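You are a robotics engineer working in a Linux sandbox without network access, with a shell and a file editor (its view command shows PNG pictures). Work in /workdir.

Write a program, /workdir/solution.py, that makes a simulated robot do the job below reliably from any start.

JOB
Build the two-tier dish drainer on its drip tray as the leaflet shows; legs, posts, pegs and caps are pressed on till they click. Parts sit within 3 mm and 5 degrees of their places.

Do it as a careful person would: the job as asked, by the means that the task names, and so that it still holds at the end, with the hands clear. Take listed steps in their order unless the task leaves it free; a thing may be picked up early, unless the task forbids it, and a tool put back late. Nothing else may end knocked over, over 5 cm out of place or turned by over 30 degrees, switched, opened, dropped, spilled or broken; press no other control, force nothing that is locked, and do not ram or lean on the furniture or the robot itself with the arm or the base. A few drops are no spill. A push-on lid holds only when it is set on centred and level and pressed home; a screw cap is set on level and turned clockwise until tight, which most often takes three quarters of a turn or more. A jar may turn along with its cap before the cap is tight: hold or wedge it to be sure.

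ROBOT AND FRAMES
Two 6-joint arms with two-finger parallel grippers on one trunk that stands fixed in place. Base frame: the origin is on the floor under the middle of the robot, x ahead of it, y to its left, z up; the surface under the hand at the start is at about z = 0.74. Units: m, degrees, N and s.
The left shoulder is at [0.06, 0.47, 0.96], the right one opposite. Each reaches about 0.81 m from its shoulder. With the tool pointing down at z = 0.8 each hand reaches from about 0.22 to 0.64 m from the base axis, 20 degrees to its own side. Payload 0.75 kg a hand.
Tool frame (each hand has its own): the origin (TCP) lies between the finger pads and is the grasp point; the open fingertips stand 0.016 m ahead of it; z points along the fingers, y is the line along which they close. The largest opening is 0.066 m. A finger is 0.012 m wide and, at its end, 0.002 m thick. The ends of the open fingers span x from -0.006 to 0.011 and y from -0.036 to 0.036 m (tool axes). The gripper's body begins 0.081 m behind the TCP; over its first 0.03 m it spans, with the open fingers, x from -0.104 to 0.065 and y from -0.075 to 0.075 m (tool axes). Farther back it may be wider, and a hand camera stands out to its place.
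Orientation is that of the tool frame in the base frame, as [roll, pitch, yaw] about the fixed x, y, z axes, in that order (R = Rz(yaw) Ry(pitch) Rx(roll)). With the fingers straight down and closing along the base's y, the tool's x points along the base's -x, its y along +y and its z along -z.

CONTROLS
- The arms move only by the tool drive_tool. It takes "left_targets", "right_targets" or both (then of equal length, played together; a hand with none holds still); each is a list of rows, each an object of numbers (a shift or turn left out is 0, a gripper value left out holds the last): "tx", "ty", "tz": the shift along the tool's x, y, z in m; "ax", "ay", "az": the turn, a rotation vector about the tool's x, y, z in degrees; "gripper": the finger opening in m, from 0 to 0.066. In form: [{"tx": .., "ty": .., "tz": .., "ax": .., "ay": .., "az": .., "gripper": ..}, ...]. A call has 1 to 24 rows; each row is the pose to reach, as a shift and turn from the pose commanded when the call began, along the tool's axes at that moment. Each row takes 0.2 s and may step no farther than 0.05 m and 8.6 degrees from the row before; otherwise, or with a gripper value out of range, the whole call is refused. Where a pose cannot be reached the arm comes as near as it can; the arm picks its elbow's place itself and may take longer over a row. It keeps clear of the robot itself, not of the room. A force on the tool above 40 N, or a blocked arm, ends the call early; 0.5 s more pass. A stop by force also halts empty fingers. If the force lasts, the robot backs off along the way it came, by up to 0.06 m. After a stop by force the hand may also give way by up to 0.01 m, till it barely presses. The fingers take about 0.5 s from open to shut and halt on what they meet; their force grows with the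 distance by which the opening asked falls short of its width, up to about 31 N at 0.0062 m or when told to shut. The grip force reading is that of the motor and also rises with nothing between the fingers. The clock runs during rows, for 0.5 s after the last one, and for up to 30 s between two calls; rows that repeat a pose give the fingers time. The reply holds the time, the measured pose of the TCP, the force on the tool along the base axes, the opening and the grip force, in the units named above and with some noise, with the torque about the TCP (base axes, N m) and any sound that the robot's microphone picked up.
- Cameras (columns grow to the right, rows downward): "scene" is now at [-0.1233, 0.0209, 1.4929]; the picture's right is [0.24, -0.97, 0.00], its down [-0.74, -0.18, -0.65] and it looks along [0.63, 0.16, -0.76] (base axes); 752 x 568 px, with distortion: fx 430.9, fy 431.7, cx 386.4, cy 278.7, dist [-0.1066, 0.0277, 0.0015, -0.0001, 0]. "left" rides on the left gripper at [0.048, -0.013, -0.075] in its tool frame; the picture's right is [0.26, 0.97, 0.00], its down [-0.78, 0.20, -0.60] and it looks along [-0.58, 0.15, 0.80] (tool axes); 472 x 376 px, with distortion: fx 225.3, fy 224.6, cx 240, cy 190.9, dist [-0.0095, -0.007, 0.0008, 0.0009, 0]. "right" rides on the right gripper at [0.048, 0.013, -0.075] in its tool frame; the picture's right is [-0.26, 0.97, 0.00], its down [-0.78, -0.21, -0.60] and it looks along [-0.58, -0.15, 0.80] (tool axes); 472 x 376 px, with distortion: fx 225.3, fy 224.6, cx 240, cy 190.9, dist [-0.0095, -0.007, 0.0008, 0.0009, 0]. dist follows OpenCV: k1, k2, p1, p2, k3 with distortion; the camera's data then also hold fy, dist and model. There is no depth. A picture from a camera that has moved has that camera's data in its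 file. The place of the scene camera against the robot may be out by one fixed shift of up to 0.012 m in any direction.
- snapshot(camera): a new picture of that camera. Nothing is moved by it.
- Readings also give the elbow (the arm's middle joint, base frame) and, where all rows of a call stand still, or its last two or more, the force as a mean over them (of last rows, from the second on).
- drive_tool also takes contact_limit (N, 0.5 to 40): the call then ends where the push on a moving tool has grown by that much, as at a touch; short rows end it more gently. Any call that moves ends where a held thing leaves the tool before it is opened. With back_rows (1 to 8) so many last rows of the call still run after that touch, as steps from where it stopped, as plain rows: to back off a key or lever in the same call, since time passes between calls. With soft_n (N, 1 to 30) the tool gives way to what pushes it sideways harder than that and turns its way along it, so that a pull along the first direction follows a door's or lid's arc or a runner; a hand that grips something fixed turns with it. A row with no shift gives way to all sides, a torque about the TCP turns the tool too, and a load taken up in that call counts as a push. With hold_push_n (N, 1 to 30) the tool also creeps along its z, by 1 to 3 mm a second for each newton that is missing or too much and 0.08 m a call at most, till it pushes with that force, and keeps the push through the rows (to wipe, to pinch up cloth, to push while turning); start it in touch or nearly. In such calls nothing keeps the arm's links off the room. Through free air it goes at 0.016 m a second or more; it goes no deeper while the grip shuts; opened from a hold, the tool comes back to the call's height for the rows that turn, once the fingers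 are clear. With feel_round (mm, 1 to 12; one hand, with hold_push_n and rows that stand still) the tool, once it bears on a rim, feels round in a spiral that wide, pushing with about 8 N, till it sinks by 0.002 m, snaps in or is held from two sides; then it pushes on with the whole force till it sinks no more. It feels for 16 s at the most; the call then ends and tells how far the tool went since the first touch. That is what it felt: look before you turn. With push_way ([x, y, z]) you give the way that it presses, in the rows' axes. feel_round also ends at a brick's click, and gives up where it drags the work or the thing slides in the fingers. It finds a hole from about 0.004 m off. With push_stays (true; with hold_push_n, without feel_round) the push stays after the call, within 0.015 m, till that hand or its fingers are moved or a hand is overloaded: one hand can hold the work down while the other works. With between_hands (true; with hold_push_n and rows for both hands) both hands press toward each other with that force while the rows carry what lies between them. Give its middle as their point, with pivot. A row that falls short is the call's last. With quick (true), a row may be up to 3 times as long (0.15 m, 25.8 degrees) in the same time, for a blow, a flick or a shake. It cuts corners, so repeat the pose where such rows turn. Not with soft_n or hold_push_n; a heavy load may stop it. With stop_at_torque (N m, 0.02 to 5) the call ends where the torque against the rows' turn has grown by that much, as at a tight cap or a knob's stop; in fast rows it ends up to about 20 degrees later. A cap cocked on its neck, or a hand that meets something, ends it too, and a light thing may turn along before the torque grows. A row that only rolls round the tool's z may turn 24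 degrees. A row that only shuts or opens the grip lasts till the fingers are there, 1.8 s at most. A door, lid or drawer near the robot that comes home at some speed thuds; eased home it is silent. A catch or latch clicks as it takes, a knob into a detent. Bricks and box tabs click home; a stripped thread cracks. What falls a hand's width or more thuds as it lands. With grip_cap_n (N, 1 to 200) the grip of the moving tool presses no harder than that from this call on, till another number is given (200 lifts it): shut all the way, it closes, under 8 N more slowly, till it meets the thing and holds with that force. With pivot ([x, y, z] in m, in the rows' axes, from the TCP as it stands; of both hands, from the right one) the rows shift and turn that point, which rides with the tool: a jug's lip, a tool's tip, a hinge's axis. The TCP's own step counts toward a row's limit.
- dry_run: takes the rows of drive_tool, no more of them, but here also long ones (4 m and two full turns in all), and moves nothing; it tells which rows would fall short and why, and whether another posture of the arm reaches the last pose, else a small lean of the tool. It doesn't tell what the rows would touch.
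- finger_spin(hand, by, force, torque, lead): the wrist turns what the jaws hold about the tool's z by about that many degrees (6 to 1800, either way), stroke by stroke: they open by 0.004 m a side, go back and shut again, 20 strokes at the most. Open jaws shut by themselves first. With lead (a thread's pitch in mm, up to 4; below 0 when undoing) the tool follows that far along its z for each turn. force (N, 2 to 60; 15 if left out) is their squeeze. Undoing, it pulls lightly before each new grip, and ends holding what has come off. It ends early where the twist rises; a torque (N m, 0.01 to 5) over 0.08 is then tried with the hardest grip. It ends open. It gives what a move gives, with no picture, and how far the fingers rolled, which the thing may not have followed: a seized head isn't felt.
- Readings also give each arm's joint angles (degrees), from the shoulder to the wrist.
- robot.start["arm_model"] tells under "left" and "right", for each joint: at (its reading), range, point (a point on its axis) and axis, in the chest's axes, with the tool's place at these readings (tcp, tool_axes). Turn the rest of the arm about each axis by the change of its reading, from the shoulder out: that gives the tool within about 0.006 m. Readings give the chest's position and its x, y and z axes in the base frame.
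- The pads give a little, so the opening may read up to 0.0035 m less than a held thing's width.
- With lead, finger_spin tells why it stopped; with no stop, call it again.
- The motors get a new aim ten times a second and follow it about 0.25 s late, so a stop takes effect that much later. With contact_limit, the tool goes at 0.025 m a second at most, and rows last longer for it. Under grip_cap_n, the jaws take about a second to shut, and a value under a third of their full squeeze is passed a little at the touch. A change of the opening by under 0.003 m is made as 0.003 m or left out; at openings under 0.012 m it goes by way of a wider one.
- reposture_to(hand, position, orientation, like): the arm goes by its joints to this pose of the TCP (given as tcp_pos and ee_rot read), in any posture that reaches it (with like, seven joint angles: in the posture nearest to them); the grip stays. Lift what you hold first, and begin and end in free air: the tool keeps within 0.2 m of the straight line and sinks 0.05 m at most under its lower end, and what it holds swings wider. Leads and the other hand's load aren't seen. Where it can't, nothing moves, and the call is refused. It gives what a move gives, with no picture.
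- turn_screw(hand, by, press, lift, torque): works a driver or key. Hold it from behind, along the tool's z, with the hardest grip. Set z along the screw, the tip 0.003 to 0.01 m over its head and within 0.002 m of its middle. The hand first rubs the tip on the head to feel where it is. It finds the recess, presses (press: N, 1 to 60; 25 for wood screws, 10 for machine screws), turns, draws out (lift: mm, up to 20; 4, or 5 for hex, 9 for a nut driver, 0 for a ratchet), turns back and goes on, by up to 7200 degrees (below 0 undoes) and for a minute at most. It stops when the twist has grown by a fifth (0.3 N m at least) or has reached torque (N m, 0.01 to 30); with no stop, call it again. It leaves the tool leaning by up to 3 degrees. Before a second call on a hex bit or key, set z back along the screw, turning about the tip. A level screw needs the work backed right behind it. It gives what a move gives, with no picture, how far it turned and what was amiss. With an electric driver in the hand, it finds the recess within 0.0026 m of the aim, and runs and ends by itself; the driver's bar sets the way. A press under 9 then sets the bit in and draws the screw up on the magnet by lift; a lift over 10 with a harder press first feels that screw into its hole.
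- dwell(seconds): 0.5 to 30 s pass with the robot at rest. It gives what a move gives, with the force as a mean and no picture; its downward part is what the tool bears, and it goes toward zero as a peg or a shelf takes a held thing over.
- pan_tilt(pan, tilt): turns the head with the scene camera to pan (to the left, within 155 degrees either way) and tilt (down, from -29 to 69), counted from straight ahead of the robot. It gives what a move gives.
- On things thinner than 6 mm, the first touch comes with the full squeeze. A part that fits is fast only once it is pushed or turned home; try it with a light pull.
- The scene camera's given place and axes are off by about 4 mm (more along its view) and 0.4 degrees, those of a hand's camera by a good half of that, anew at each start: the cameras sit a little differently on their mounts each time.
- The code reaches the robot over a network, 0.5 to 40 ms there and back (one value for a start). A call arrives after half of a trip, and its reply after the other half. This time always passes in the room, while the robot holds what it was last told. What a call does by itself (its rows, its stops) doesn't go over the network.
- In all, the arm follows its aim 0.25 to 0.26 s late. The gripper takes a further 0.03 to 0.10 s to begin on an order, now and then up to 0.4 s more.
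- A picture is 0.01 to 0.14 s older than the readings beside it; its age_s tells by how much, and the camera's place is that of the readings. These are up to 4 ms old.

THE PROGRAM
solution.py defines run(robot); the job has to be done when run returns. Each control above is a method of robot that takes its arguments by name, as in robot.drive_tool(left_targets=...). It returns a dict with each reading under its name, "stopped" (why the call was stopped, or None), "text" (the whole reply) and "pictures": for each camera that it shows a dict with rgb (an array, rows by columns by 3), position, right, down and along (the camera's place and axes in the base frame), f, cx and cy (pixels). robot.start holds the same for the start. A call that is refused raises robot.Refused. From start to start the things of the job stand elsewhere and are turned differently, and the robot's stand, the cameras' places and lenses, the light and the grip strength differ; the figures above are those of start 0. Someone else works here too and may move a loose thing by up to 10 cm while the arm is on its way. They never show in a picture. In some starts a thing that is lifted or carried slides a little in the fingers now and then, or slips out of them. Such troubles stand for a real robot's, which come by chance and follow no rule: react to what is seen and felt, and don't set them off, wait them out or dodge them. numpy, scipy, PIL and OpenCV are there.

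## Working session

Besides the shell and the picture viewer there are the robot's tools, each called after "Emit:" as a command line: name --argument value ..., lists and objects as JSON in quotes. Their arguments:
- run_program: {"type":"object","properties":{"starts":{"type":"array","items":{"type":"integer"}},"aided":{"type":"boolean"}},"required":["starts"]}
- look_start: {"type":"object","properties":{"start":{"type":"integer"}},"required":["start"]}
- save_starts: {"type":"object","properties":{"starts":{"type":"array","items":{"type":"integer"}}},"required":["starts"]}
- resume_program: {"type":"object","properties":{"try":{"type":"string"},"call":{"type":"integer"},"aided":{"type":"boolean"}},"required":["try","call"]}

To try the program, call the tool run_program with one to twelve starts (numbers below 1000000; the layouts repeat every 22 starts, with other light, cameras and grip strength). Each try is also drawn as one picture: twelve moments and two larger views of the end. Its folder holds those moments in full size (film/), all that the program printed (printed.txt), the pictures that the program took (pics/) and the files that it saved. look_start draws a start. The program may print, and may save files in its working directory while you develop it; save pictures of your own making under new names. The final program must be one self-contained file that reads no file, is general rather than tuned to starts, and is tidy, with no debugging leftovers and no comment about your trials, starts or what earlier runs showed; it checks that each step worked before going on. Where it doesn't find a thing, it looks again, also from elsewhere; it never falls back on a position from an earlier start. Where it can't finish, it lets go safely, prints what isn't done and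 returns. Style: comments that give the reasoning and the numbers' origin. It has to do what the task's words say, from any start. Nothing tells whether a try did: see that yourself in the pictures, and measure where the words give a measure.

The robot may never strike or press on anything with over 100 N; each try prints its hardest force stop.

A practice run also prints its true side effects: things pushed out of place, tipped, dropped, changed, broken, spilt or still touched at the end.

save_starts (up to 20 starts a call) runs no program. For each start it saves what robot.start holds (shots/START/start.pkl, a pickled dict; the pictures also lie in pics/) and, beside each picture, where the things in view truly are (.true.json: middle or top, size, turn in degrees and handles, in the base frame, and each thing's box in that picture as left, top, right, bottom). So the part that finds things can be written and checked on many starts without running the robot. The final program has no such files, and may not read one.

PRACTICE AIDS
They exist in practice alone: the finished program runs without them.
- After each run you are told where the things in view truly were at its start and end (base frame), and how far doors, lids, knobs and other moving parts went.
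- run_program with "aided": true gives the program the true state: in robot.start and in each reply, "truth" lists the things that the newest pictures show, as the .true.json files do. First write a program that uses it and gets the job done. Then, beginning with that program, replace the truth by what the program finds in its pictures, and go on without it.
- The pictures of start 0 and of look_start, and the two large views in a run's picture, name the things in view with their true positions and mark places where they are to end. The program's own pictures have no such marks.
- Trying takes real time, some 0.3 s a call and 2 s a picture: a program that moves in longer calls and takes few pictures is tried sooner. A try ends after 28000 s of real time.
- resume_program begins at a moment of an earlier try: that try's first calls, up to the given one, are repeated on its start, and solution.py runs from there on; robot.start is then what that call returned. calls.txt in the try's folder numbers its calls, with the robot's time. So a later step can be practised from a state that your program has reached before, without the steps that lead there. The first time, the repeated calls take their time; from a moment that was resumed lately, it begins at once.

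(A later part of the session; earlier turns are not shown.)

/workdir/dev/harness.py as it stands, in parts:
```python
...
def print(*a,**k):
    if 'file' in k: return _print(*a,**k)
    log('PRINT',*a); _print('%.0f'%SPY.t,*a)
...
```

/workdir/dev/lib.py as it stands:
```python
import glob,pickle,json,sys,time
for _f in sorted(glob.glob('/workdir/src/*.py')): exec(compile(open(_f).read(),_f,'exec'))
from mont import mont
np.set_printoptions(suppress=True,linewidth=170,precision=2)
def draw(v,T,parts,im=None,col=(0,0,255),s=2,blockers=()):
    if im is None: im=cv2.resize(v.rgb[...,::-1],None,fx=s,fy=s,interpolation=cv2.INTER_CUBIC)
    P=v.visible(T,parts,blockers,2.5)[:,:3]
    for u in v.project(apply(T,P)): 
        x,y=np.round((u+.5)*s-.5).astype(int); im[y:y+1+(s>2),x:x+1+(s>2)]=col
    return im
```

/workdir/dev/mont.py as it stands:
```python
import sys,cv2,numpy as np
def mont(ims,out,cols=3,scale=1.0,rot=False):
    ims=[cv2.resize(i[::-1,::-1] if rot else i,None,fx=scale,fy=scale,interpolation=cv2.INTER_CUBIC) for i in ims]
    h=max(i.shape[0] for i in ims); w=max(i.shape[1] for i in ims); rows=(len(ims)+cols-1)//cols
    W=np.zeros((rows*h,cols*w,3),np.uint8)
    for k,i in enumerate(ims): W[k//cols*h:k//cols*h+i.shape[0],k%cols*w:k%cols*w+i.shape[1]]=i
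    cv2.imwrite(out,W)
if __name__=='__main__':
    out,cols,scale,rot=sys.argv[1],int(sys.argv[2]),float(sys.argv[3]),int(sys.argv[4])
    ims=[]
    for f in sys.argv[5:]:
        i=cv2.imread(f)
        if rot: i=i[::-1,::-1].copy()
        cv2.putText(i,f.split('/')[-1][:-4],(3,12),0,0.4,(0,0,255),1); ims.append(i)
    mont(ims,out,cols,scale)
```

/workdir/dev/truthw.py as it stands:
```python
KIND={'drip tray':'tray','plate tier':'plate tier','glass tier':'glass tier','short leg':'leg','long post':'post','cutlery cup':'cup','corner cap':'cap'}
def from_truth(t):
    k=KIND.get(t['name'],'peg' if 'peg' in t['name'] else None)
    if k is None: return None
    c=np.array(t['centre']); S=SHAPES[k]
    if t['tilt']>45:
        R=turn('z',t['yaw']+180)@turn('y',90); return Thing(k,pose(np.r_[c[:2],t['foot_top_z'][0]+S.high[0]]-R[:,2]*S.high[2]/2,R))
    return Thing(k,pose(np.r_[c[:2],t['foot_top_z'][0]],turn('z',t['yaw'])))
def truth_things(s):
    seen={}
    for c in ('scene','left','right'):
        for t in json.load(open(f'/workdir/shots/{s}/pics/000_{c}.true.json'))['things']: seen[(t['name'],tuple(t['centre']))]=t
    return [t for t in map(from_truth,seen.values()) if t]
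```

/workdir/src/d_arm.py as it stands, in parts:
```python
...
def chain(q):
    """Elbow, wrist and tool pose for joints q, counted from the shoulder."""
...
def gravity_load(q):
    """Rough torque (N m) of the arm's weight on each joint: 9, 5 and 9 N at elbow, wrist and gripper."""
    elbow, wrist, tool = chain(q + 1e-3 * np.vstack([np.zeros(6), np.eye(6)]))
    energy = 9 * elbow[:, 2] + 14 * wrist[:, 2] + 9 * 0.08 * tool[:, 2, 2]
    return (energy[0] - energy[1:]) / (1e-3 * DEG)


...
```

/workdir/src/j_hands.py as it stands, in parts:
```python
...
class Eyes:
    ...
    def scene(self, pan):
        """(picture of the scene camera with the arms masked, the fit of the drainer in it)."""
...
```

```bash
cd /workdir/runs; grep -v "  fit " 018_start66/log.txt | cut -c1-230 | grep -v "push [0-9]" | head -90; tail -22 018_start66/log.txt | head -12 | cut -c1-200
```

```text
  6   11.2 stock 8s {}
 25   73.6 errors [-0.2 -0.   0.  -0.3 -1.5  0.3] [ 1.3  0.2 -5.2] [-0.2  0.2  0.2] [-1.7  2.3 -0.8]
 41  109.8 errors [-0.5  0.5 -0.6  0.5  1.3 -0.9] [-0.4  0.3 -4.6] [-0. -0. -0.] [ 0.6  1.4 -0.1]
 43  115.4 stock 7s {}
 44  115.4 stock 0s {}
 44  115.4 ===== PLAN 4s leg peg [582.6 -64.7 749.3] axis [ 0.8 -0.6 -0.1] [('right', np.int64(66), np.float64(102.0), [0.0, 0.0, 30.0], False, ([313.0, -100.0, 752.0], [-1.0, 0.0, -0.1]))] None
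 47  133.1  loose [580.7 -66.2 752.1] truth- None
 56  144.3  closed 0.0 off [-3.1  7.2 -6.2 -0.8 -0.2 -0. ] q [38.1 63.1 43.  -2.3 51.8 75.8]
 58  147.3 PRINT the fingers did not close on the peg as they should
 61  153.8 stock 0s {}
 62  153.8 stock 0s {}
 62  153.8 ===== PLAN 5s leg leg [335.7 200.1 750.4] axis [ 0.6 -0.8  0. ] [('left', np.int64(26), np.float64(58.0), [0.0, 0.0, 19.0], True, None)] [-145.    65.     9.8]
 64  164.5  loose [335.8 198.4 750.4] truth- (array([-0.8,  0.6, -0.4]), 'tilt', 90, '')
 67  168.7  closed 19.7 off [ 0.1  0.3  0.  -0.1  0.1  0. ] q [-45.2  48.9  79.1   1.3  83.8   1.9]
 69  170.6  load open 19.7 F 33 truth- (array([-0.8,  1.4,  0. ]), 'tilt', 90, '')
 72  177.5  load open 19.6 F 33 truth- (array([-3.3,  0.9,  0.4]), 'tilt', 1, '')
 76  181.3  load open 19.6 F 33 truth- (array([-2.9,  0.2,  1.2]), 'tilt', 1, '')
 80  186.2    start at [ 1.   0.3 13.5] axis [-0.1  0. ] F [-0.6  2.   0.4] open 19.6
 80  186.2   q [ -36.1   48.3   86.3   67.5   63.2 -128.7]
 81  187.5    push None at [-0.9  1.9 10. ] axis [ 0.1 -0.2] F [-3.2  1.5  2.2] open 19.6
 84  191.2    [drive_tool] None | heard: snap
 85  192.4    push -0.0 at [-2.1 -0.2 -0.4] axis [ 0.8 -0.1] F [ 1.1 -1.   1.3] open 19.6
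 85  192.4  pressed True
 88  195.4  SEAT leg [-0.1 -1.2 -0.4  0.5  1.1  0. ] truth- (array([-4.3,  1.4,  0.2]), 'tilt', 0, '')
 89  195.4 stock 0s {}
 89  195.4 ===== PLAN 1s leg leg [349.2 308.3 750.4] axis [-0.9  0.3  0. ] [('left', np.int64(23), np.float64(52.0), [0.0, 0.0, 19.0], True, None)] [75.  65.   9.8]
 92  204.8  loose [349.5 308.  750. ] truth- (array([-2.5,  0. , -0. ]), 'tilt', 90, '')
 95  208.9  closed 19.6 off [-0.4 -1.  -0.3  0.2 -0.2 -0.2] q [-34.2  23.4 150.1 164.2  30.8   3. ]
 97  210.6  load open 19.6 F 33 truth- (array([-2.8,  0.1,  0.2]), 'tilt', 90, '')
100  219.2  load open 19.6 F 33 truth- (array([-1.7,  1. ,  0.5]), 'tilt', 1, '')
106  225.3  load open 19.6 F 33 truth- (array([-2. ,  0.4,  0.5]), 'tilt', 3, '')
110  230.4    start at [-0.2 -0.9 13. ] axis [-0.1  0.3] F [-0.4  1.3  0.2] open 19.6
110  230.4   q [ -47.1   49.3   79.6   72.2   34.9 -103.5]
111  231.8    push None at [ 0.4  0.7 10.8] axis [-0.3 -0.3] F [-0.6  1.3  1.7] open 19.6
114  235.9    [drive_tool] None | heard: snap
115  237.1    push -0.0 at [-1.7 -0.7 -0.3] axis [0.6 0.4] F [1.5 1.  1. ] open 19.6
115  237.1  pressed True
118  240.1  SEAT leg [-1.2 -2.3 -0.4  1.7  0.   0. ] truth- (array([-3.8,  2.2,  0.2]), 'tilt', 0, '')
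119  240.1 stock 0s {}
119  240.1 ===== PLAN 3s leg leg [273.2 313.  750.4] axis [-1.  -0.1  0. ] [('left', np.int32(65), np.float64(102.0), [0.0, 0.0, 19.0], True, ([340.0, 368.0, 750.0], [-0.5, -0.9, 0.0])), ('left', np.int32(17), np.float64(45.0), [0
122  250.9  loose [272.  313.4 749.4] truth- (array([-1. , -0.4,  0.6]), 'tilt', 90, '')
127  257.2  closed 19.5 off [-0.1  0.5  0.2 -0.3  0.1  0.1] q [-31.6  20.  132.7 -11.2  36.8 154.2]
129  259.0  load open 19.5 F 34 truth- (array([-1.2, -0.7,  1.2]), 'tilt', 90, '')
131  262.1  load open 19.5 F 33 truth- (array([-1.7, -0.6,  0.9]), 'tilt', 89, '')
137  269.4 stock 0s {}
137  269.4 ===== PLAN 4s leg leg [657.8 196.9 750.3] axis [1. 0. 0.] [('left', np.int32(57), np.float64(122.0), [0.0, 0.0, 19.0], True, ([540.0, 582.0, 750.0], [-0.5, 0.9, 0.0])), ('left', np.int32(13), np.float64(-38.0), [0.0, 0.
139  279.1  loose [657.7 197.1 749.4] truth- (array([-1.7,  0.9,  0.6]), 'tilt', 90, '')
147  289.2  closed 19.4 off [ 0.7 -0.4 -0.3 -0.   0.1 -0. ] q [-28.8  59.7  56.3  23.2  36.5 -41.3]
149  291.1  load open 19.4 F 33 truth- (array([-0.9,  1.6,  0.4]), 'tilt', 90, '')
152  298.9  load open 19.5 F 33 truth- (array([-3.3,  1.1,  0.1]), 'tilt', 88, '')
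157  304.9 stock 0s {}
157  304.9 ===== PLAN 1s leg leg [330.2 349.5 750.3] axis [-0.5 -0.9  0. ] [('left', np.int64(17), np.float64(45.0), [0.0, 0.0, 19.0], True, None)] [-145.   -65.     9.8]
160  314.7  loose [331.3 350.  749.8] truth- (array([-1.3, -1. ,  0.2]), 'tilt', 90, '')
163  318.9  closed 19.7 off [-0.2  1.8 -1.2 -0.1 -0.  -0.3] q [-51.7  33.7 126.1  54.1  54.6  23. ]
165  320.6  load open 19.7 F 33 truth- (array([-1.3, -1.5,  0.5]), 'tilt', 90, '')
167  326.0  load open 19.7 F 33 truth- (array([-1.6,  0.6,  0.1]), 'tilt', 1, '')
169  327.8  load open 19.7 F 33 truth- (array([-1.2,  0.9,  0. ]), 'tilt', 0, '')
171  330.4    start at [-0.6 -0.2 13. ] axis [0.  0.1] F [ 0.1  0.2 -0.9] open 19.7
171  330.4   q [ -2.4  40.   96.8 -41.   73.9 141. ]
172  332.0    push None at [0.  0.3 8.6] axis [-0.1 -0.1] F [-1.7  0.   1.1] open 19.7
176  336.9    [drive_tool] None | heard: snap
177  338.0    push -0.0 at [ 0.1 -0.9 -1.3] axis [-0.2  0.2] F [ 0.  -1.5  0.5] open 19.7
177  338.0  pressed True
180  341.3  SEAT leg [-1.3 -1.2 -0.5 -0.3 -0.7  0. ] truth- (array([-2.5,  1.4,  0.2]), 'tilt', 0, '')
181  341.3 stock 0s {}
181  341.3 ===== PLAN 1s leg leg [529.6 599.3 750.3] axis [-0.5  0.9  0. ] [('left', np.int64(13), np.float64(-38.0), [0.0, 0.0, 19.0], True, None)] [ 75.  -65.    9.8]
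183  345.2  loose [527.6 599.2 750.2] truth- (array([-3.6,  0.8,  0.8]), 'tilt', 90, '')
189  352.8  closed 19.9 off [-0.6  0.8 -0.3  0.1  0.2 -0. ] q [ 34.2  50.8  86.  -58.7  66.  131.7]
191  354.5  load open 19.9 F 33 truth- (array([-3.4,  1.8,  0.9]), 'tilt', 90, '')
194  361.8  load open 19.9 F 33 truth- (array([-1.5,  0.5,  1.9]), 'tilt', 1, '')
200  368.0  load open 19.9 F 33 truth- (array([-1.9,  0.4,  0.7]), 'tilt', 1, '')
201  369.6    start at [ 0.   0.4 14.7] axis [-0.3 -0.1] F [ 1.2 -1.   1.2] open 19.9
201  369.6   q [-59.3  39.3  95.9  58.4  44.3  67.5]
202  370.8    push None at [-0.6  0.3  8.2] axis [-0.1 -0.3] F [-1.3  2.  -0.3] open 19.9
205  374.5    [drive_tool] None | heard: snap
206  375.6    push -0.0 at [-2.2 -1.4 -0.6] axis [0.8 0. ] F [ 1.3 -1.2 -1.2] open 19.9
206  375.6  pressed True
209  378.7  SEAT leg [-0.8 -0.5 -1.3  1.9 -2.8 -0. ] truth- (array([-3.4,  2.4,  0.2]), 'tilt', 0, '')
210  378.7 stock 0s {}
210  378.7 ===== PLAN 5s plate tier peg [588.5 -57.9 749.3] axis [ 0.8 -0.6 -0.1] [('right', np.int64(66), np.float64(102.0), [0.0, 0.0, 30.0], False, ([313.0, -100.0, 752.0], [-1.0, 0.0, -0.1]))] None
215  397.4  loose [587.1 -57.8 751.7] truth- None
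225  410.0  closed 19.1 off [ 0.  -4.3  2.9  0.6  0.2  0.1] q [39.  67.1 37.2 -4.6 55.4 82.3]
227  412.0  load open 19.1 F 32 truth- None
230  421.6  load open 19.1 F 32 truth- None
236  429.7 stock 0s {}
236  429.7 ===== PLAN 3s plate tier plate tier [406.1 526.4 761. ] axis [-0. -0.  1.] [('left', np.int64(39), np.float64(-12.0), [0.0, 0.0, 15.0], True, None)] [-35.    0.   39.5]
240  443.0  loose [404.6 526.  760.5] truth- (array([-1.6, -0. ,  0.5]), 'tilt', 0, '')
246  451.2  closed 2.5 off [ 0.2  0.7  0.5  0.1 -0.   0.6] q [ 12.2  30.2 110.2  -6.2  50.5 -19. ]
248  453.1  load open 2.5 F 33 truth- (array([-1. ,  0.5,  0.8]), 'tilt', 0, '')
250  457.4  load open 2.5 F 33 truth- (array([-0.4,  0.6,  0.8]), 'tilt', 0, '')
256  463.8  load open 2.5 F 33 truth- (array([-0.8,  0.1,  0.6]), 'tilt', 1, '')
256  463.8   fit 77 leg share 0.69 n 32 off [-0.4 -1.1 -0.6 -0.   0.2 -0.2] 0.1s
256  463.8 PRINT the drainer is not where it was
256  463.8 Traceback (most recent call last):
  File "<string>", line 82, in run
  File "/workdir/src/k_job.py", line 84, in work
    self.recover()
    ~~~~~~~~~~~~^^
  File "/workdir/src/k_job.py", line 78, in recover
    raise SystemExit
SystemExit
```

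```bash
cd /workdir/runs; head -24 018_start74/log.txt | cut -c1-200; echo; tail -28 018_start70/log.txt | head -18| cut -c1-230; echo; tail -20 018_start83/log.txt | head -11| cut -c1-230
```

```text
  6   11.1   fit 0 tray share 0.73 n 480 off [ 0.5 -7.1  8.8  0.6 -0.5 -0.4] 0.2s
  6   11.1 stock 10s {}
  9   35.9   fit 1 tray share 0.77 n 763 off [-6.  11.4  0.7  2.9  0.8 -0.2] 0.2s
 11   41.3   fit 2 tray share 0.74 n 587 off [ 6.8 -4.9 -1.7 -0.  -0.2 -1.5] 0.2s
 13   46.1   fit 3 tray share 0.82 n 747 off [-0.7 -4.1  0.   0.1  0.1 -0.4] 0.3s
 16   55.9   fit 4 tray share 0.79 n 461 off [ 1.  -0.6  0.2  0.  -0.1  0. ] 0.2s
 18   59.1   fit 5 tray share 0.85 n 582 off [ 0.6 -0.8  0.3  0.2 -0.1 -0.1] 0.2s
 20   63.2   fit 6 tray share 0.70 n 552 off [ 1.2  1.9  1.2  0.  -0.1  0.1] 0.2s
 22   66.2   fit 7 tray share 0.70 n 739 off [-0.5  0.  -0.1  0.2  0.1 -0.1] 0.2s
 22   66.2 errors [ 1.   0.1 -0.4 -2.9  2.4 -0. ] [0.6 0.  0.7] [ 0.1 -0.1 -0.1] [ 2.7 -1.3 -0.7]
 27   79.6   fit 8 tray share 0.55 n 612 off [-6.   6.7 16.9 -0.8  1.4 -0. ] 0.2s
 29   85.2   fit 9 tray share 0.67 n 893 off [-28.5  -7.7  22.7   5.7   1.1   3. ] 0.2s
 31   87.0   fit 10 tray share 0.39 n 748 off [-32.7   1.8  24.3   2.2   1.3   3.9] 0.2s
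 31   87.0 PRINT the right camera does not find the tray
 34   94.0   fit 11 tray share 0.73 n 481 off [ 0.3 -0.3  0.5  0.1 -0.3 -0.2] 0.2s
 34   94.0 stock 1s {}
 34   94.0 errors [ 1.2  0.1 -0.4 -2.9  2.4  0. ] [0.6 0.  0.7] [ 0.1 -0.1 -0.1] [ 4.1 -0.4 -0.7]
 37  103.5   fit 12 tray share 0.64 n 832 off [-21.4  -3.5  16.1   6.    0.3   2.2] 0.2s
 39  105.1   fit 13 tray share 0.47 n 514 off [-20.7   6.   18.6   3.7   1.4   1.7] 0.2s
 41  110.3   fit 14 tray share 0.25 n 665 off [ -3.9 -13.   -6.7  -1.6  -0.2   2.2] 0.2s
 43  112.1   fit 15 tray share 0.22 n 729 off [ 2.9 -8.6 -8.8 -1.1 -1.4  0.4] 0.2s
 43  112.1 PRINT the right camera does not find the tray
 46  120.4   fit 16 tray share 0.73 n 481 off [ 0.2 -0.3  0.5  0.1 -0.2 -0.2] 0.2s
 46  120.4 stock 0s {}

 75  195.0   fit 26 leg share 0.69 n 154 off [ 0.4  0.3 11.6 -0.  -0.5  0. ] 0.1s
 75  195.0  loose [335.9 163.1 749.4] truth- (array([-3.9, -1.1,  0.6]), 'tilt', 90, '')
 85  207.1  closed 19.6 off [-0.1 -1.3  0.6  0.4  0.  -0.3] q [ -65.6   46.6   91.2   41.6   72.1 -141.7]
 87  208.9   fit 27 leg share 0.75 n 91 off [-0.  -0.3 -1.5 -0.6  1.1  0. ] 0.1s
 87  208.9  load open 19.6 F 33 truth- (array([-5.8, -2.3,  1.2]), 'tilt', 89, '')
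 90  217.9   fit 28 leg share 0.81 n 92 off [-0.2  0.1  0.7  0.4  0.1  0. ] 0.1s
 90  217.9  load open 19.6 F 33 truth- (array([-5.2, -1.2,  0.5]), 'tilt', 1, '')
 90  217.9   fit 29 tray share 0.34 n 48 off [ 0.2 -0.4 -0.2 -0.   0.   0. ] 0.1s
 90  217.9 PRINT the drainer is not where it was
 90  217.9 Traceback (most recent call last):
  File "<string>", line 82, in run
  File "/workdir/src/k_job.py", line 84, in work
    self.recover()
    ~~~~~~~~~~~~^^
  File "/workdir/src/k_job.py", line 78, in recover
    raise SystemExit
SystemExit


 54  140.8 PRINT the left hand has no room
 54  140.8 Traceback (most recent call last):
  File "<string>", line 82, in run
  File "/workdir/src/k_job.py", line 84, in work
    self.recover()
    ~~~~~~~~~~~~^^
  File "/workdir/src/k_job.py", line 78, in recover
    raise SystemExit
SystemExit

 54  140.8 PRINT CRASH Traceback (most recent call last):
```

```bash
cd /workdir/runs; grep -n "PLAN\|loose\|closed\|load\|PRINT" 018_start70/log.txt | cut -c1-260 | head -14;  grep -n "PLAN\|loose\|closed\|load\|PRINT" 018_start83/log.txt | cut -c1-260 | head -5; grep "fit.*peg" 018_start66/log.txt; cd ../dev; python3 mont.py /tmp/m.png 3 0.66 0 ../runs/018_start74/fit008.jpg ../runs/018_start74/fit009.jpg ../runs/018_start70/fit029.jpg ../runs/018_start66/fit077.jpg ../runs/018_start66/fit076.jpg ../runs/018_start66/fit017.jpg
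```

```text
23: 43  115.9 ===== PLAN 5s leg cap [643.5 -40.1 750.3] axis [ 0. -0.  1.] [('right', np.int64(20), np.float64(48.0), [0.0, 0.0, 10.5], True, ([280.0, -150.0, 740.0], [0.0, 0.0, 1.0]))] None
25: 46  136.7  loose [642.7 -41.  750.4] truth- (array([-5.7, -0. ,  0.6]), 'tilt', 0, '')
26: 55  148.1  closed 22.7 off [-1.3  0.3 -0.4  0.2 -0.3  0.5] q [ 39.8  68.1  45.7 -32.7  22.1  41.6]
28: 57  150.0  load open 22.7 F 32 truth- (array([-5.8, -0.2,  0.4]), 'tilt', 0, '')
30: 60  156.5  load open 22.7 F 33 truth- (array([-6. ,  1.8,  0.6]), 'tilt', 3, '')
33: 65  162.4 ===== PLAN 7s leg leg [337.7 163.6 750.3] axis [-0.6 -0.8  0. ] [('left', np.int64(17), np.float64(45.0), [0.0, 0.0, 19.0], True, None)] [-145.    65.     9.8]
36: 69  180.8  loose [336.6 163.4 749.5] truth- (array([-4.6, -1.4,  0.5]), 'tilt', 90, '')
37: 69  180.8 PRINT the left hand has no room
42: 73  187.6 ===== PLAN 2s leg leg [336.6 163.4 749.5] axis [-0.6 -0.8  0. ] [('left', np.int64(19), np.float64(-45.0), [0.0, 0.0, 19.0], True, None)] [-145.    65.     9.8]
45: 75  195.0  loose [335.9 163.1 749.4] truth- (array([-3.9, -1.1,  0.6]), 'tilt', 90, '')
46: 85  207.1  closed 19.6 off [-0.1 -1.3  0.6  0.4  0.  -0.3] q [ -65.6   46.6   91.2   41.6   72.1 -141.7]
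48: 87  208.9  load open 19.6 F 33 truth- (array([-5.8, -2.3,  1.2]), 'tilt', 89, '')
50: 90  217.9  load open 19.6 F 33 truth- (array([-5.2, -1.2,  0.5]), 'tilt', 1, '')
52: 90  217.9 PRINT the drainer is not where it was
23: 44  113.5 ===== PLAN 3s leg cap [650.  131.8 750.5] axis [ 0. -0.  1.] [('left', np.int64(11), np.float64(38.0), [0.0, 0.0, 10.5], True, ([280.0, 100.0, 740.0], [0.0, 0.0, 1.0]))] None
25: 47  131.8  loose [650.7 132.1 750.4] truth- (array([-1.7,  0.9,  0.6]), 'tilt', 0, '')
26: 52  138.9  closed 22.7 off [-0.4  0.1 -0.2  0.1  0.2  0.2] q [-28.4  60.5  56.7 -10.   25.5  14.8]
28: 54  140.8  load open 22.7 F 33 truth- (array([-0.2,  0. , -0.6]), 'tilt', 1, '')
29: 54  140.8 PRINT the left hand has no room
 47  133.1   fit 17 peg share 0.83 n 157 off [-2.6 -2.3 -0.9 -0.  -0.1 -0. ] 0.1s
 47  133.1   fit 18 peg share 0.52 n 84 off [ 0.1  7.2  7.9 11.4 -0.1  0.8] 0.1s
215  397.4   fit 67 peg share 0.83 n 147 off [-2.2 -1.3 -1.3 -1.  -0.2 -0.1] 0.1s
215  397.4   fit 68 peg share 0.52 n 79 off [-1.4  6.1  3.7 10.4  0.2  0.8] 0.1s
227  412.0   fit 69 peg share 0.85 n 182 off [-1.1  0.  -1.  -0.9  0.5  0. ] 0.1s
230  421.6   fit 70 peg share 0.85 n 182 off [-1.   0.1 -0.4  0.5  0.1 -0. ] 0.1s
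```

View /tmp/m.png

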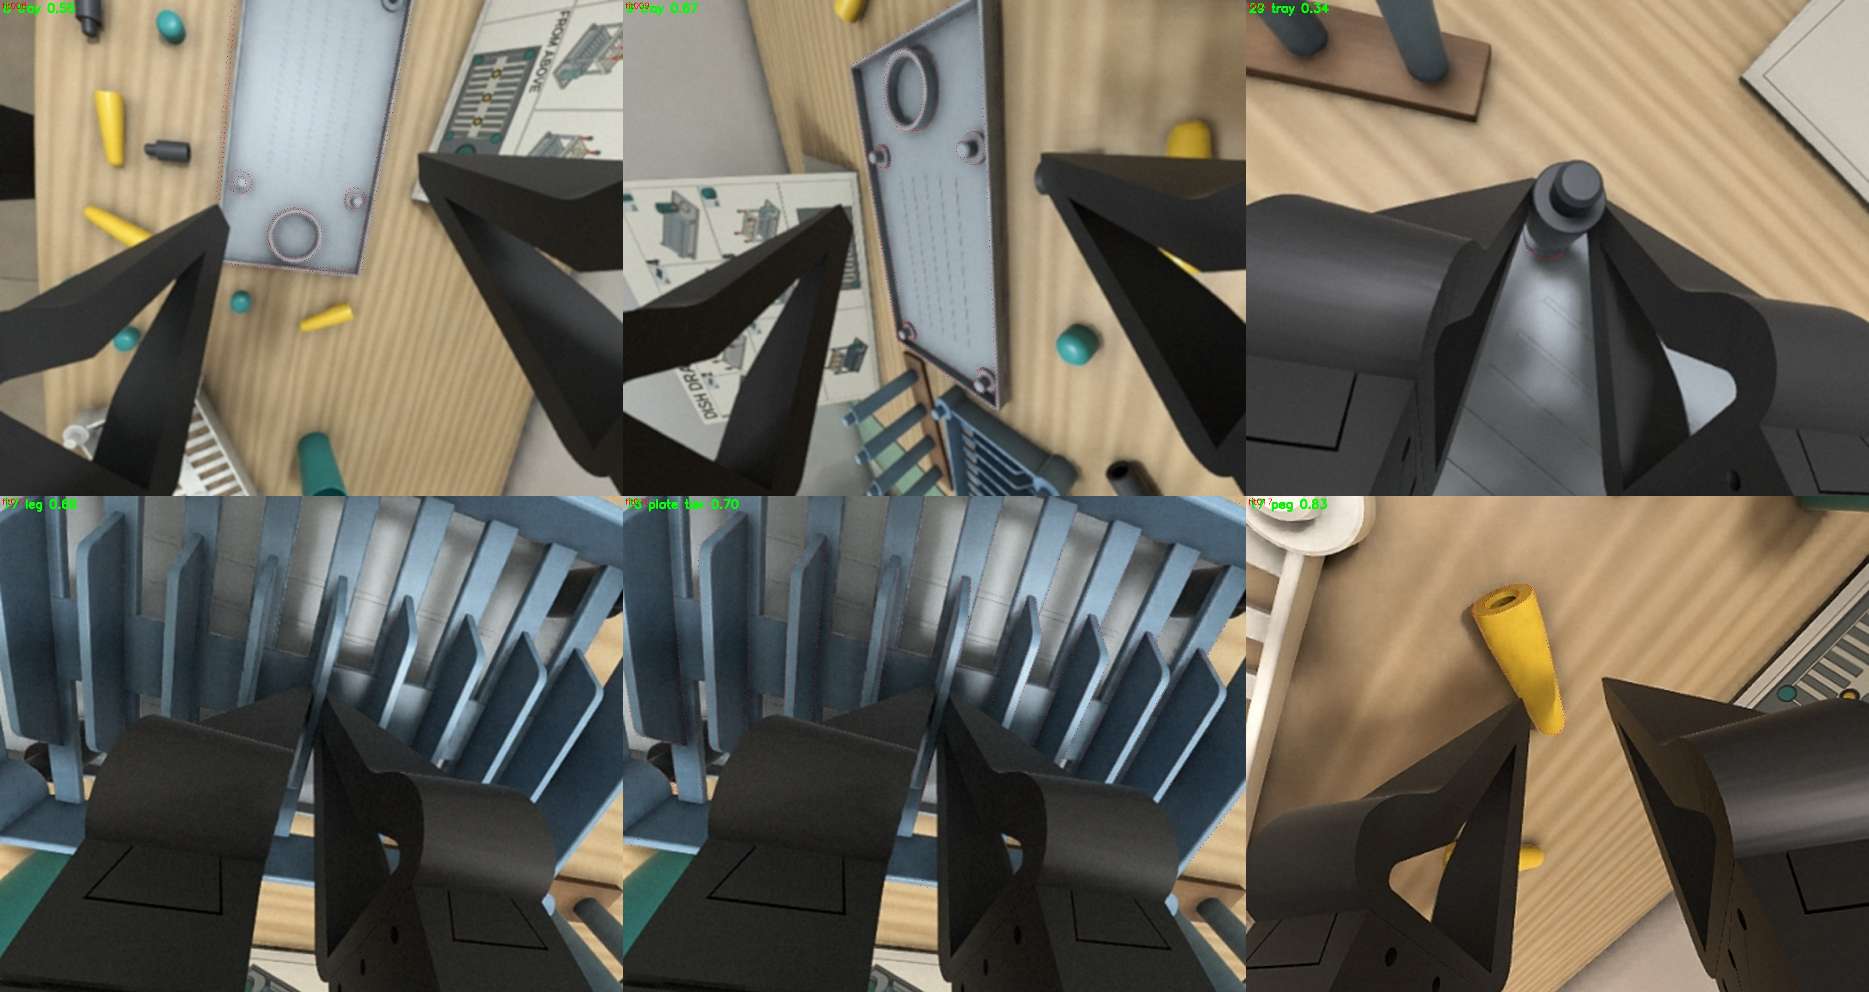

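```bash
cd /workdir/dev; cat > t20.py <<'E'
from lib import *
M=pickle.load(open(sys.argv[1]+'/moves.pkl','rb')); t0,t1=map(float,sys.argv[2:4])
for n,r0,a0,w,push,load,t,r1,a1,F,te in M:
    if t0<=t<=t1: print(n[0],'%.1f-%.1f'%(t,te),len(w),'want',w[-1]-r0,'aim-goal',a1-w[-1],'err',r1-w[-1],'mm',np.round((chain(r1)[2]-chain(w[-1])[2])[:3,3]*1e3,1),'F',F)
E
python3 t20.py ../runs/018_start66 115 145; python3 t20.py ../runs/018_start66 397 410;  python3 - <<'E'
import pickle,glob
for f in glob.glob('/workdir/runs/01[67]*/scene.pkl'):
    d=pickle.load(open(f,'rb'))
    for tr in [d['truth']]+[x[1] for x in d.get('more',{}).values()]:
        for t in tr:
            if 'peg' in t['name'] and 'dry' in t['name']: print({k:v for k,v in t.items() if k!='box'})
E
```

```text
r 115.4-133.1 1 want [ 91.92  84.15 -72.55  -2.28 -32.89  74.69] aim-goal [-0.11 -0.35 -1.43 -0.3  -0.32  0.24] err [ 0.17 -0.17  0.9  -0.27 -1.04  0.47] mm [-1.   0.9 -2.4] F [-1.8 -1.2  0.6]
r 133.1-134.5 1 want [-0.15 -0.23  0.95  0.14 -0.44 -0.4 ] aim-goal [-0.5  -2.13 -0.47  0.28  0.25 -0.35] err [-0.11 -0.35  1.19  0.1  -0.62  0.04] mm [-1.4 -2.3 -2.8] F [ 4.5  2.7 -1.8]
r 134.5-135.8 1 want [ 0.11  0.35 -1.19 -0.1   0.62 -0.04] aim-goal [-0.21 -0.12 -2.02 -0.16  0.56 -0.25] err [-0.13 -0.08  0.39 -0.06 -0.13 -0.14] mm [ 0.1 -2.  -1.4] F [-4.1 -3.2  1.1]
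r 135.8-137.0 1 want [ 0.13  0.08 -0.39  0.06  0.13  0.14] aim-goal [-0.2  -0.4  -2.19  0.12  0.61 -0.03] err [-0.16  0.01 -0.06  0.27  0.17 -0.17] mm [ 0.4 -1.1  0. ] F [-3.4 -1.9 -0.6]
r 137.0-138.7 2 want [ 0.16  2.57  0.22 -0.35 -2.91  0.31] aim-goal [-0.16 -0.09 -1.35 -0.2   0.49  0.03] err [-0.12  0.44 -0.58 -0.15  0.35 -0.21] mm [ 1.3 -1.3 -1.8] F [-0.7 -0.5  1.2]
r 138.7-140.0 1 want [ 0.12 -0.44  0.58  0.15 -0.35  0.21] aim-goal [-0.12 -2.02 -0.58  0.27  0.38  0.09] err [-0.12  0.29 -0.27 -0.13  0.48  0.35] mm [ 0.2 -2.2 -2.3] F [ 5.2  3.3 -1.9]
r 140.0-141.1 1 want [ 0.12 -0.29  0.27  0.13 -0.48 -0.35] aim-goal [-0.06 -2.17 -0.45  0.31  0.26 -0.34] err [-0.13  0.16 -0.18  0.38  0.38 -0.05] mm [-0.4 -1.  -1.3] F [ 4.2  3.8 -1.3]
r 141.1-142.3 1 want [ 0.13 -0.16  0.18 -0.38 -0.38  0.05] aim-goal [-0.01 -2.23 -0.39 -0.18  0.18 -0.08] err [-0.12 -0.01  0.27  0.2  -0.02 -0.08] mm [-0.4 -1.4 -1.6] F [ 4.6  4.3 -1. ]
r 142.3-143.4 1 want [ 0.12  0.01 -0.27 -0.2   0.02  0.08] aim-goal [ 0.03 -1.23 -2.1  -0.23  0.29 -0.05] err [-0.12 -0.04 -0.83 -0.37  0.12  0.16] mm [4.4 0.4 5.7] F [-1.8 -1.6 -0.1]
r 397.4-398.7 1 want [-0.23 -0.18  1.86  0.31 -0.93 -0.99] aim-goal [-0.65 -2.37  0.04  0.3   0.22 -0.46] err [-0.23 -0.02  0.4  -0.    0.17 -0.13] mm [ 0.  -3.5 -2.5] F [ 5.3  4.1 -0.9]
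r 398.7-399.9 1 want [ 0.23  0.02 -0.4   0.   -0.17  0.13] aim-goal [-0.26 -1.22 -1.73  0.12  0.16 -0.08] err [-0.21 -0.04 -0.69 -0.07  0.35 -0.07] mm [ 3.1 -0.9  4.5] F [-3.3 -2.9 -0.4]
r 399.9-401.2 1 want [ 0.21  0.04  0.69  0.07 -0.35  0.07] aim-goal [-0.16 -1.07  0.03  0.22  0.06 -0.13] err [-0.19 -0.03  1.12  0.02 -0.06 -0.02] mm [-2.2 -4.5 -6.8] F [-0.1 -1.1  0. ]
r 401.2-402.5 1 want [ 0.19  0.03 -1.12 -0.02  0.06  0.02] aim-goal [-0.09 -1.2  -1.47  0.09  0.12 -0.2 ] err [-0.21 -0.06 -0.46  0.12  0.5  -0.14] mm [ 1.7 -1.4  3. ] F [-1.8 -1.9  0.3]
r 402.5-404.4 2 want [ 0.21  2.58  0.65 -0.26 -3.2   0.41] aim-goal [-0.03 -0.46  0.17 -0.07  0.08 -0.06] err [-0.19 -0.28  1.02  0.02 -0.08  0.05] mm [-1.3 -3.8 -3.1] F [0.8 0.5 1.3]
r 404.4-405.6 1 want [ 0.19  0.28 -1.02 -0.02  0.08 -0.05] aim-goal [-0.   -0.3  -1.29  0.08  0.14 -0.31] err [-0.2   0.52 -0.58  0.14  0.71 -0.17] mm [ 0.1 -2.5 -3.2] F [-4.2 -2.3 -0.3]
r 405.6-406.9 1 want [ 0.2  -0.52  0.58 -0.14 -0.71  0.17] aim-goal [ 0.1  -2.42  0.37 -0.07  0.1  -0.07] err [-0.17  0.03  0.54  0.09  0.25 -0.17] mm [-1.5 -3.5 -4.1] F [ 3.5  2.8 -1.7]
r 406.9-408.0 1 want [ 0.17 -0.03 -0.54 -0.09 -0.25  0.17] aim-goal [ 0.17 -1.73 -1.21 -0.06  0.03 -0.02] err [-0.17 -0.02 -0.    0.16 -0.36 -0.18] mm [ 1.8 -0.4  0.6] F [ 2.1  0.  -0.1]
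r 408.0-409.1 1 want [ 0.17  0.02  0.   -0.16  0.36  0.18] aim-goal [ 0.23 -1.33 -0.52 -0.1   0.17  0.03] err [-0.16  0.    0.75 -0.09 -0.28  0.12] mm [-0.6 -3.2 -4.4] F [ 3.5  3.5 -1. ]
r 410.0-412.0 2 want [ 0.   -3.27 -0.26  0.18  3.52 -0.33] aim-goal [ 0.13 -2.43 -1.21  0.24  0.25 -0.34] err [-0.    0.14 -0.48  0.33  0.66 -0.44] mm [-1.   0.3  0.5] F [ 1.7  0.7 -1.8]
```

```bash
cd /workdir/dev; cat > t21.py <<'E'
from lib import *
rows=[]
for f in sorted(glob.glob('../runs/018*/moves.pkl')+glob.glob('../runs/01[45]*/moves.pkl')):
    M=pickle.load(open(f,'rb'))
    for arm in ('left','right'):
        D=[m for m in M if m[0]==arm and m[4] is None and m[8] is not None]
        if len(D)<15: continue
        X=[];Y=[];I=[]
        for i,(n,r0,a0,w,push,load,t,r1,a1,F,te) in enumerate(D):
            prev=w[-2] if len(w)>1 else r0
            way=np.sign(w[-1]-prev); mv=r1-r0; g=gravity_load(r1)
            ok=(np.abs(w[-1]-prev)>.15)&(np.abs(mv)>.2)&((np.sign(mv)==way)|(len(w)>1))
            I.append((t,r1,ok,way,g,r1-a1,np.abs(chain(a1)[2][:3,3]-chain(a0)[2][:3,3]).max()))
        res=np.full((len(I),6),np.nan); co=[]
        for j in range(6):
            k=[i for i in range(len(I)) if I[i][2][j]]; A=np.array([[1,I[i][4][j],-I[i][3][j],-I[i][3][j]*abs(I[i][4][j])] for i in k]); y=np.array([I[i][5][j] for i in k])
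            c=np.linalg.solve(A.T@A+1e-2*np.eye(4),A.T@y); res[k,j]=y-A@c; co.append(c)
        print(f[8:19],arm,len(I),'sh',co[1],'el',co[2],'sd',np.nanstd(res,0))
        for i in range(len(I)): rows.append((I[i][1][2],I[i][6],*res[i],*(res[i-1] if i else np.full(6,np.nan))))
R=np.array(rows)
def cc(a,b):
    k=np.isfinite(a+b); return np.corrcoef(a[k],b[k])[0,1] if k.sum()>3 else np.nan
for lo,hi in ((30,50),(50,65),(65,85),(85,110),(110,160)):
  for nm,sel in (('small',R[:,1]<.012),('big',R[:,1]>=.012)):
    r=R[(R[:,0]>=lo)&(R[:,0]<hi)&sel]; print(lo,hi,nm,len(r),'sd',np.nanstd(r[:,2:8],0),'corr sh-el %.2f el-wr %.2f'%(cc(r[:,3],r[:,4]),cc(r[:,4],r[:,6])),'lag1',np.array([cc(r[:,2+j],r[:,8+j]) for j in range(6)]))
E
python3 t21.py 2>/dev/null
```

```text
015_start17 left 15 sh [0.06 0.13 0.06 0.07] el [ 0.84 -0.11  1.77 -0.37] sd [0.12 0.26 0.41 0.13 0.38 0.25]
015_start4/ left 35 sh [ 0.36  0.1  -0.08  0.09] el [-0.4   0.26  0.08  0.14] sd [0.14 0.15 0.23 0.23 0.15 0.28]
015_start4/ right 24 sh [0.05 0.13 0.27 0.06] el [0.26 0.08 0.18 0.06] sd [0.17 0.13 0.24 0.25 0.13 0.37]
018_start66 left 94 sh [0.   0.15 0.11 0.07] el [0.05 0.09 0.35 0.01] sd [0.16 0.13 0.23 0.28 0.19 0.32]
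018_start66 right 36 sh [ 0.1   0.11 -0.02  0.09] el [-0.76  0.39  0.33  0.03] sd [0.2  0.22 0.5  0.18 0.3  0.26]
018_start70 left 16 sh [-0.35  0.18  0.62 -0.  ] el [ 0.23 -0.01  0.6  -0.17] sd [0.16 0.22 0.44 0.22 0.24 0.33]
018_start70 right 23 sh [0.18 0.12 0.08 0.08] el [0.16 0.11 0.56 0.  ] sd [0.29 0.21 0.39 0.38 0.21 0.4 ]
018_start74 right 21 sh [0.1  0.14 0.16 0.07] el [ 1.73 -0.32  2.61 -0.54] sd [0.19 0.26 0.4  0.31 0.22 0.36]
30 50 small 16 sd [0.02 0.5  0.52 0.29 0.31 0.19] corr sh-el nan el-wr -0.86 lag1 [ nan  nan 0.37 0.1   nan 0.25]
30 50 big 30 sd [0.15 0.27 0.55 0.26 0.33 0.32] corr sh-el -0.89 el-wr -0.80 lag1 [ 0.54  0.05  0.02  0.09  0.17 -0.07]
50 65 small 9 sd [ nan 0.   0.14 0.05 0.07 0.23] corr sh-el nan el-wr nan lag1 [ nan  nan  nan  nan  nan -0.1]
50 65 big 25 sd [0.17 0.23 0.48 0.2  0.26 0.31] corr sh-el -0.89 el-wr -0.67 lag1 [ 0.21  0.1  -0.14  0.1  -0.29 -0.11]
65 85 small 11 sd [0.   0.12 0.16 0.16 0.09 0.23] corr sh-el nan el-wr nan lag1 [ nan  nan  nan  nan  nan 0.82]
65 85 big 32 sd [0.15 0.15 0.25 0.21 0.19 0.31] corr sh-el -0.82 el-wr -0.68 lag1 [ 0.2   0.1  -0.21 -0.22 -0.43 -0.07]
85 110 small 33 sd [0.09 0.12 0.23 0.18 0.21 0.25] corr sh-el -0.71 el-wr -0.86 lag1 [  nan  0.38  0.39  0.55 -0.16  0.63]
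85 110 big 38 sd [0.15 0.12 0.22 0.21 0.14 0.26] corr sh-el -0.17 el-wr -0.50 lag1 [ 0.05  0.03  0.01 -0.1   0.35  0.26]
110 160 small 7 sd [0.23 0.13 0.15 0.3  0.25 0.29] corr sh-el nan el-wr nan lag1 [  nan  0.69   nan -0.66  0.02 -0.04]
110 160 big 60 sd [0.21 0.15 0.18 0.34 0.16 0.4 ] corr sh-el -0.50 el-wr -0.34 lag1 [-0.14 -0.07  0.05  0.06 -0.01  0.01]
```

```bash
cd /workdir; wc -l src/* dev/harness.py dev/lib.py; ls runs | tail -5
```

```text
  110 src/a_geometry.py
  198 src/b_shapes.py
  202 src/c_vision.py
  259 src/d_arm.py
   64 src/e_calibration.py
  119 src/f_world.py
   94 src/g_grasps.py
  235 src/h_search.py
   98 src/i_plans.py
  310 src/j_hands.py
   93 src/k_job.py
   84 dev/harness.py
   10 dev/lib.py
 1876 total
017_start54
018_start66
018_start70
018_start74
018_start83
```

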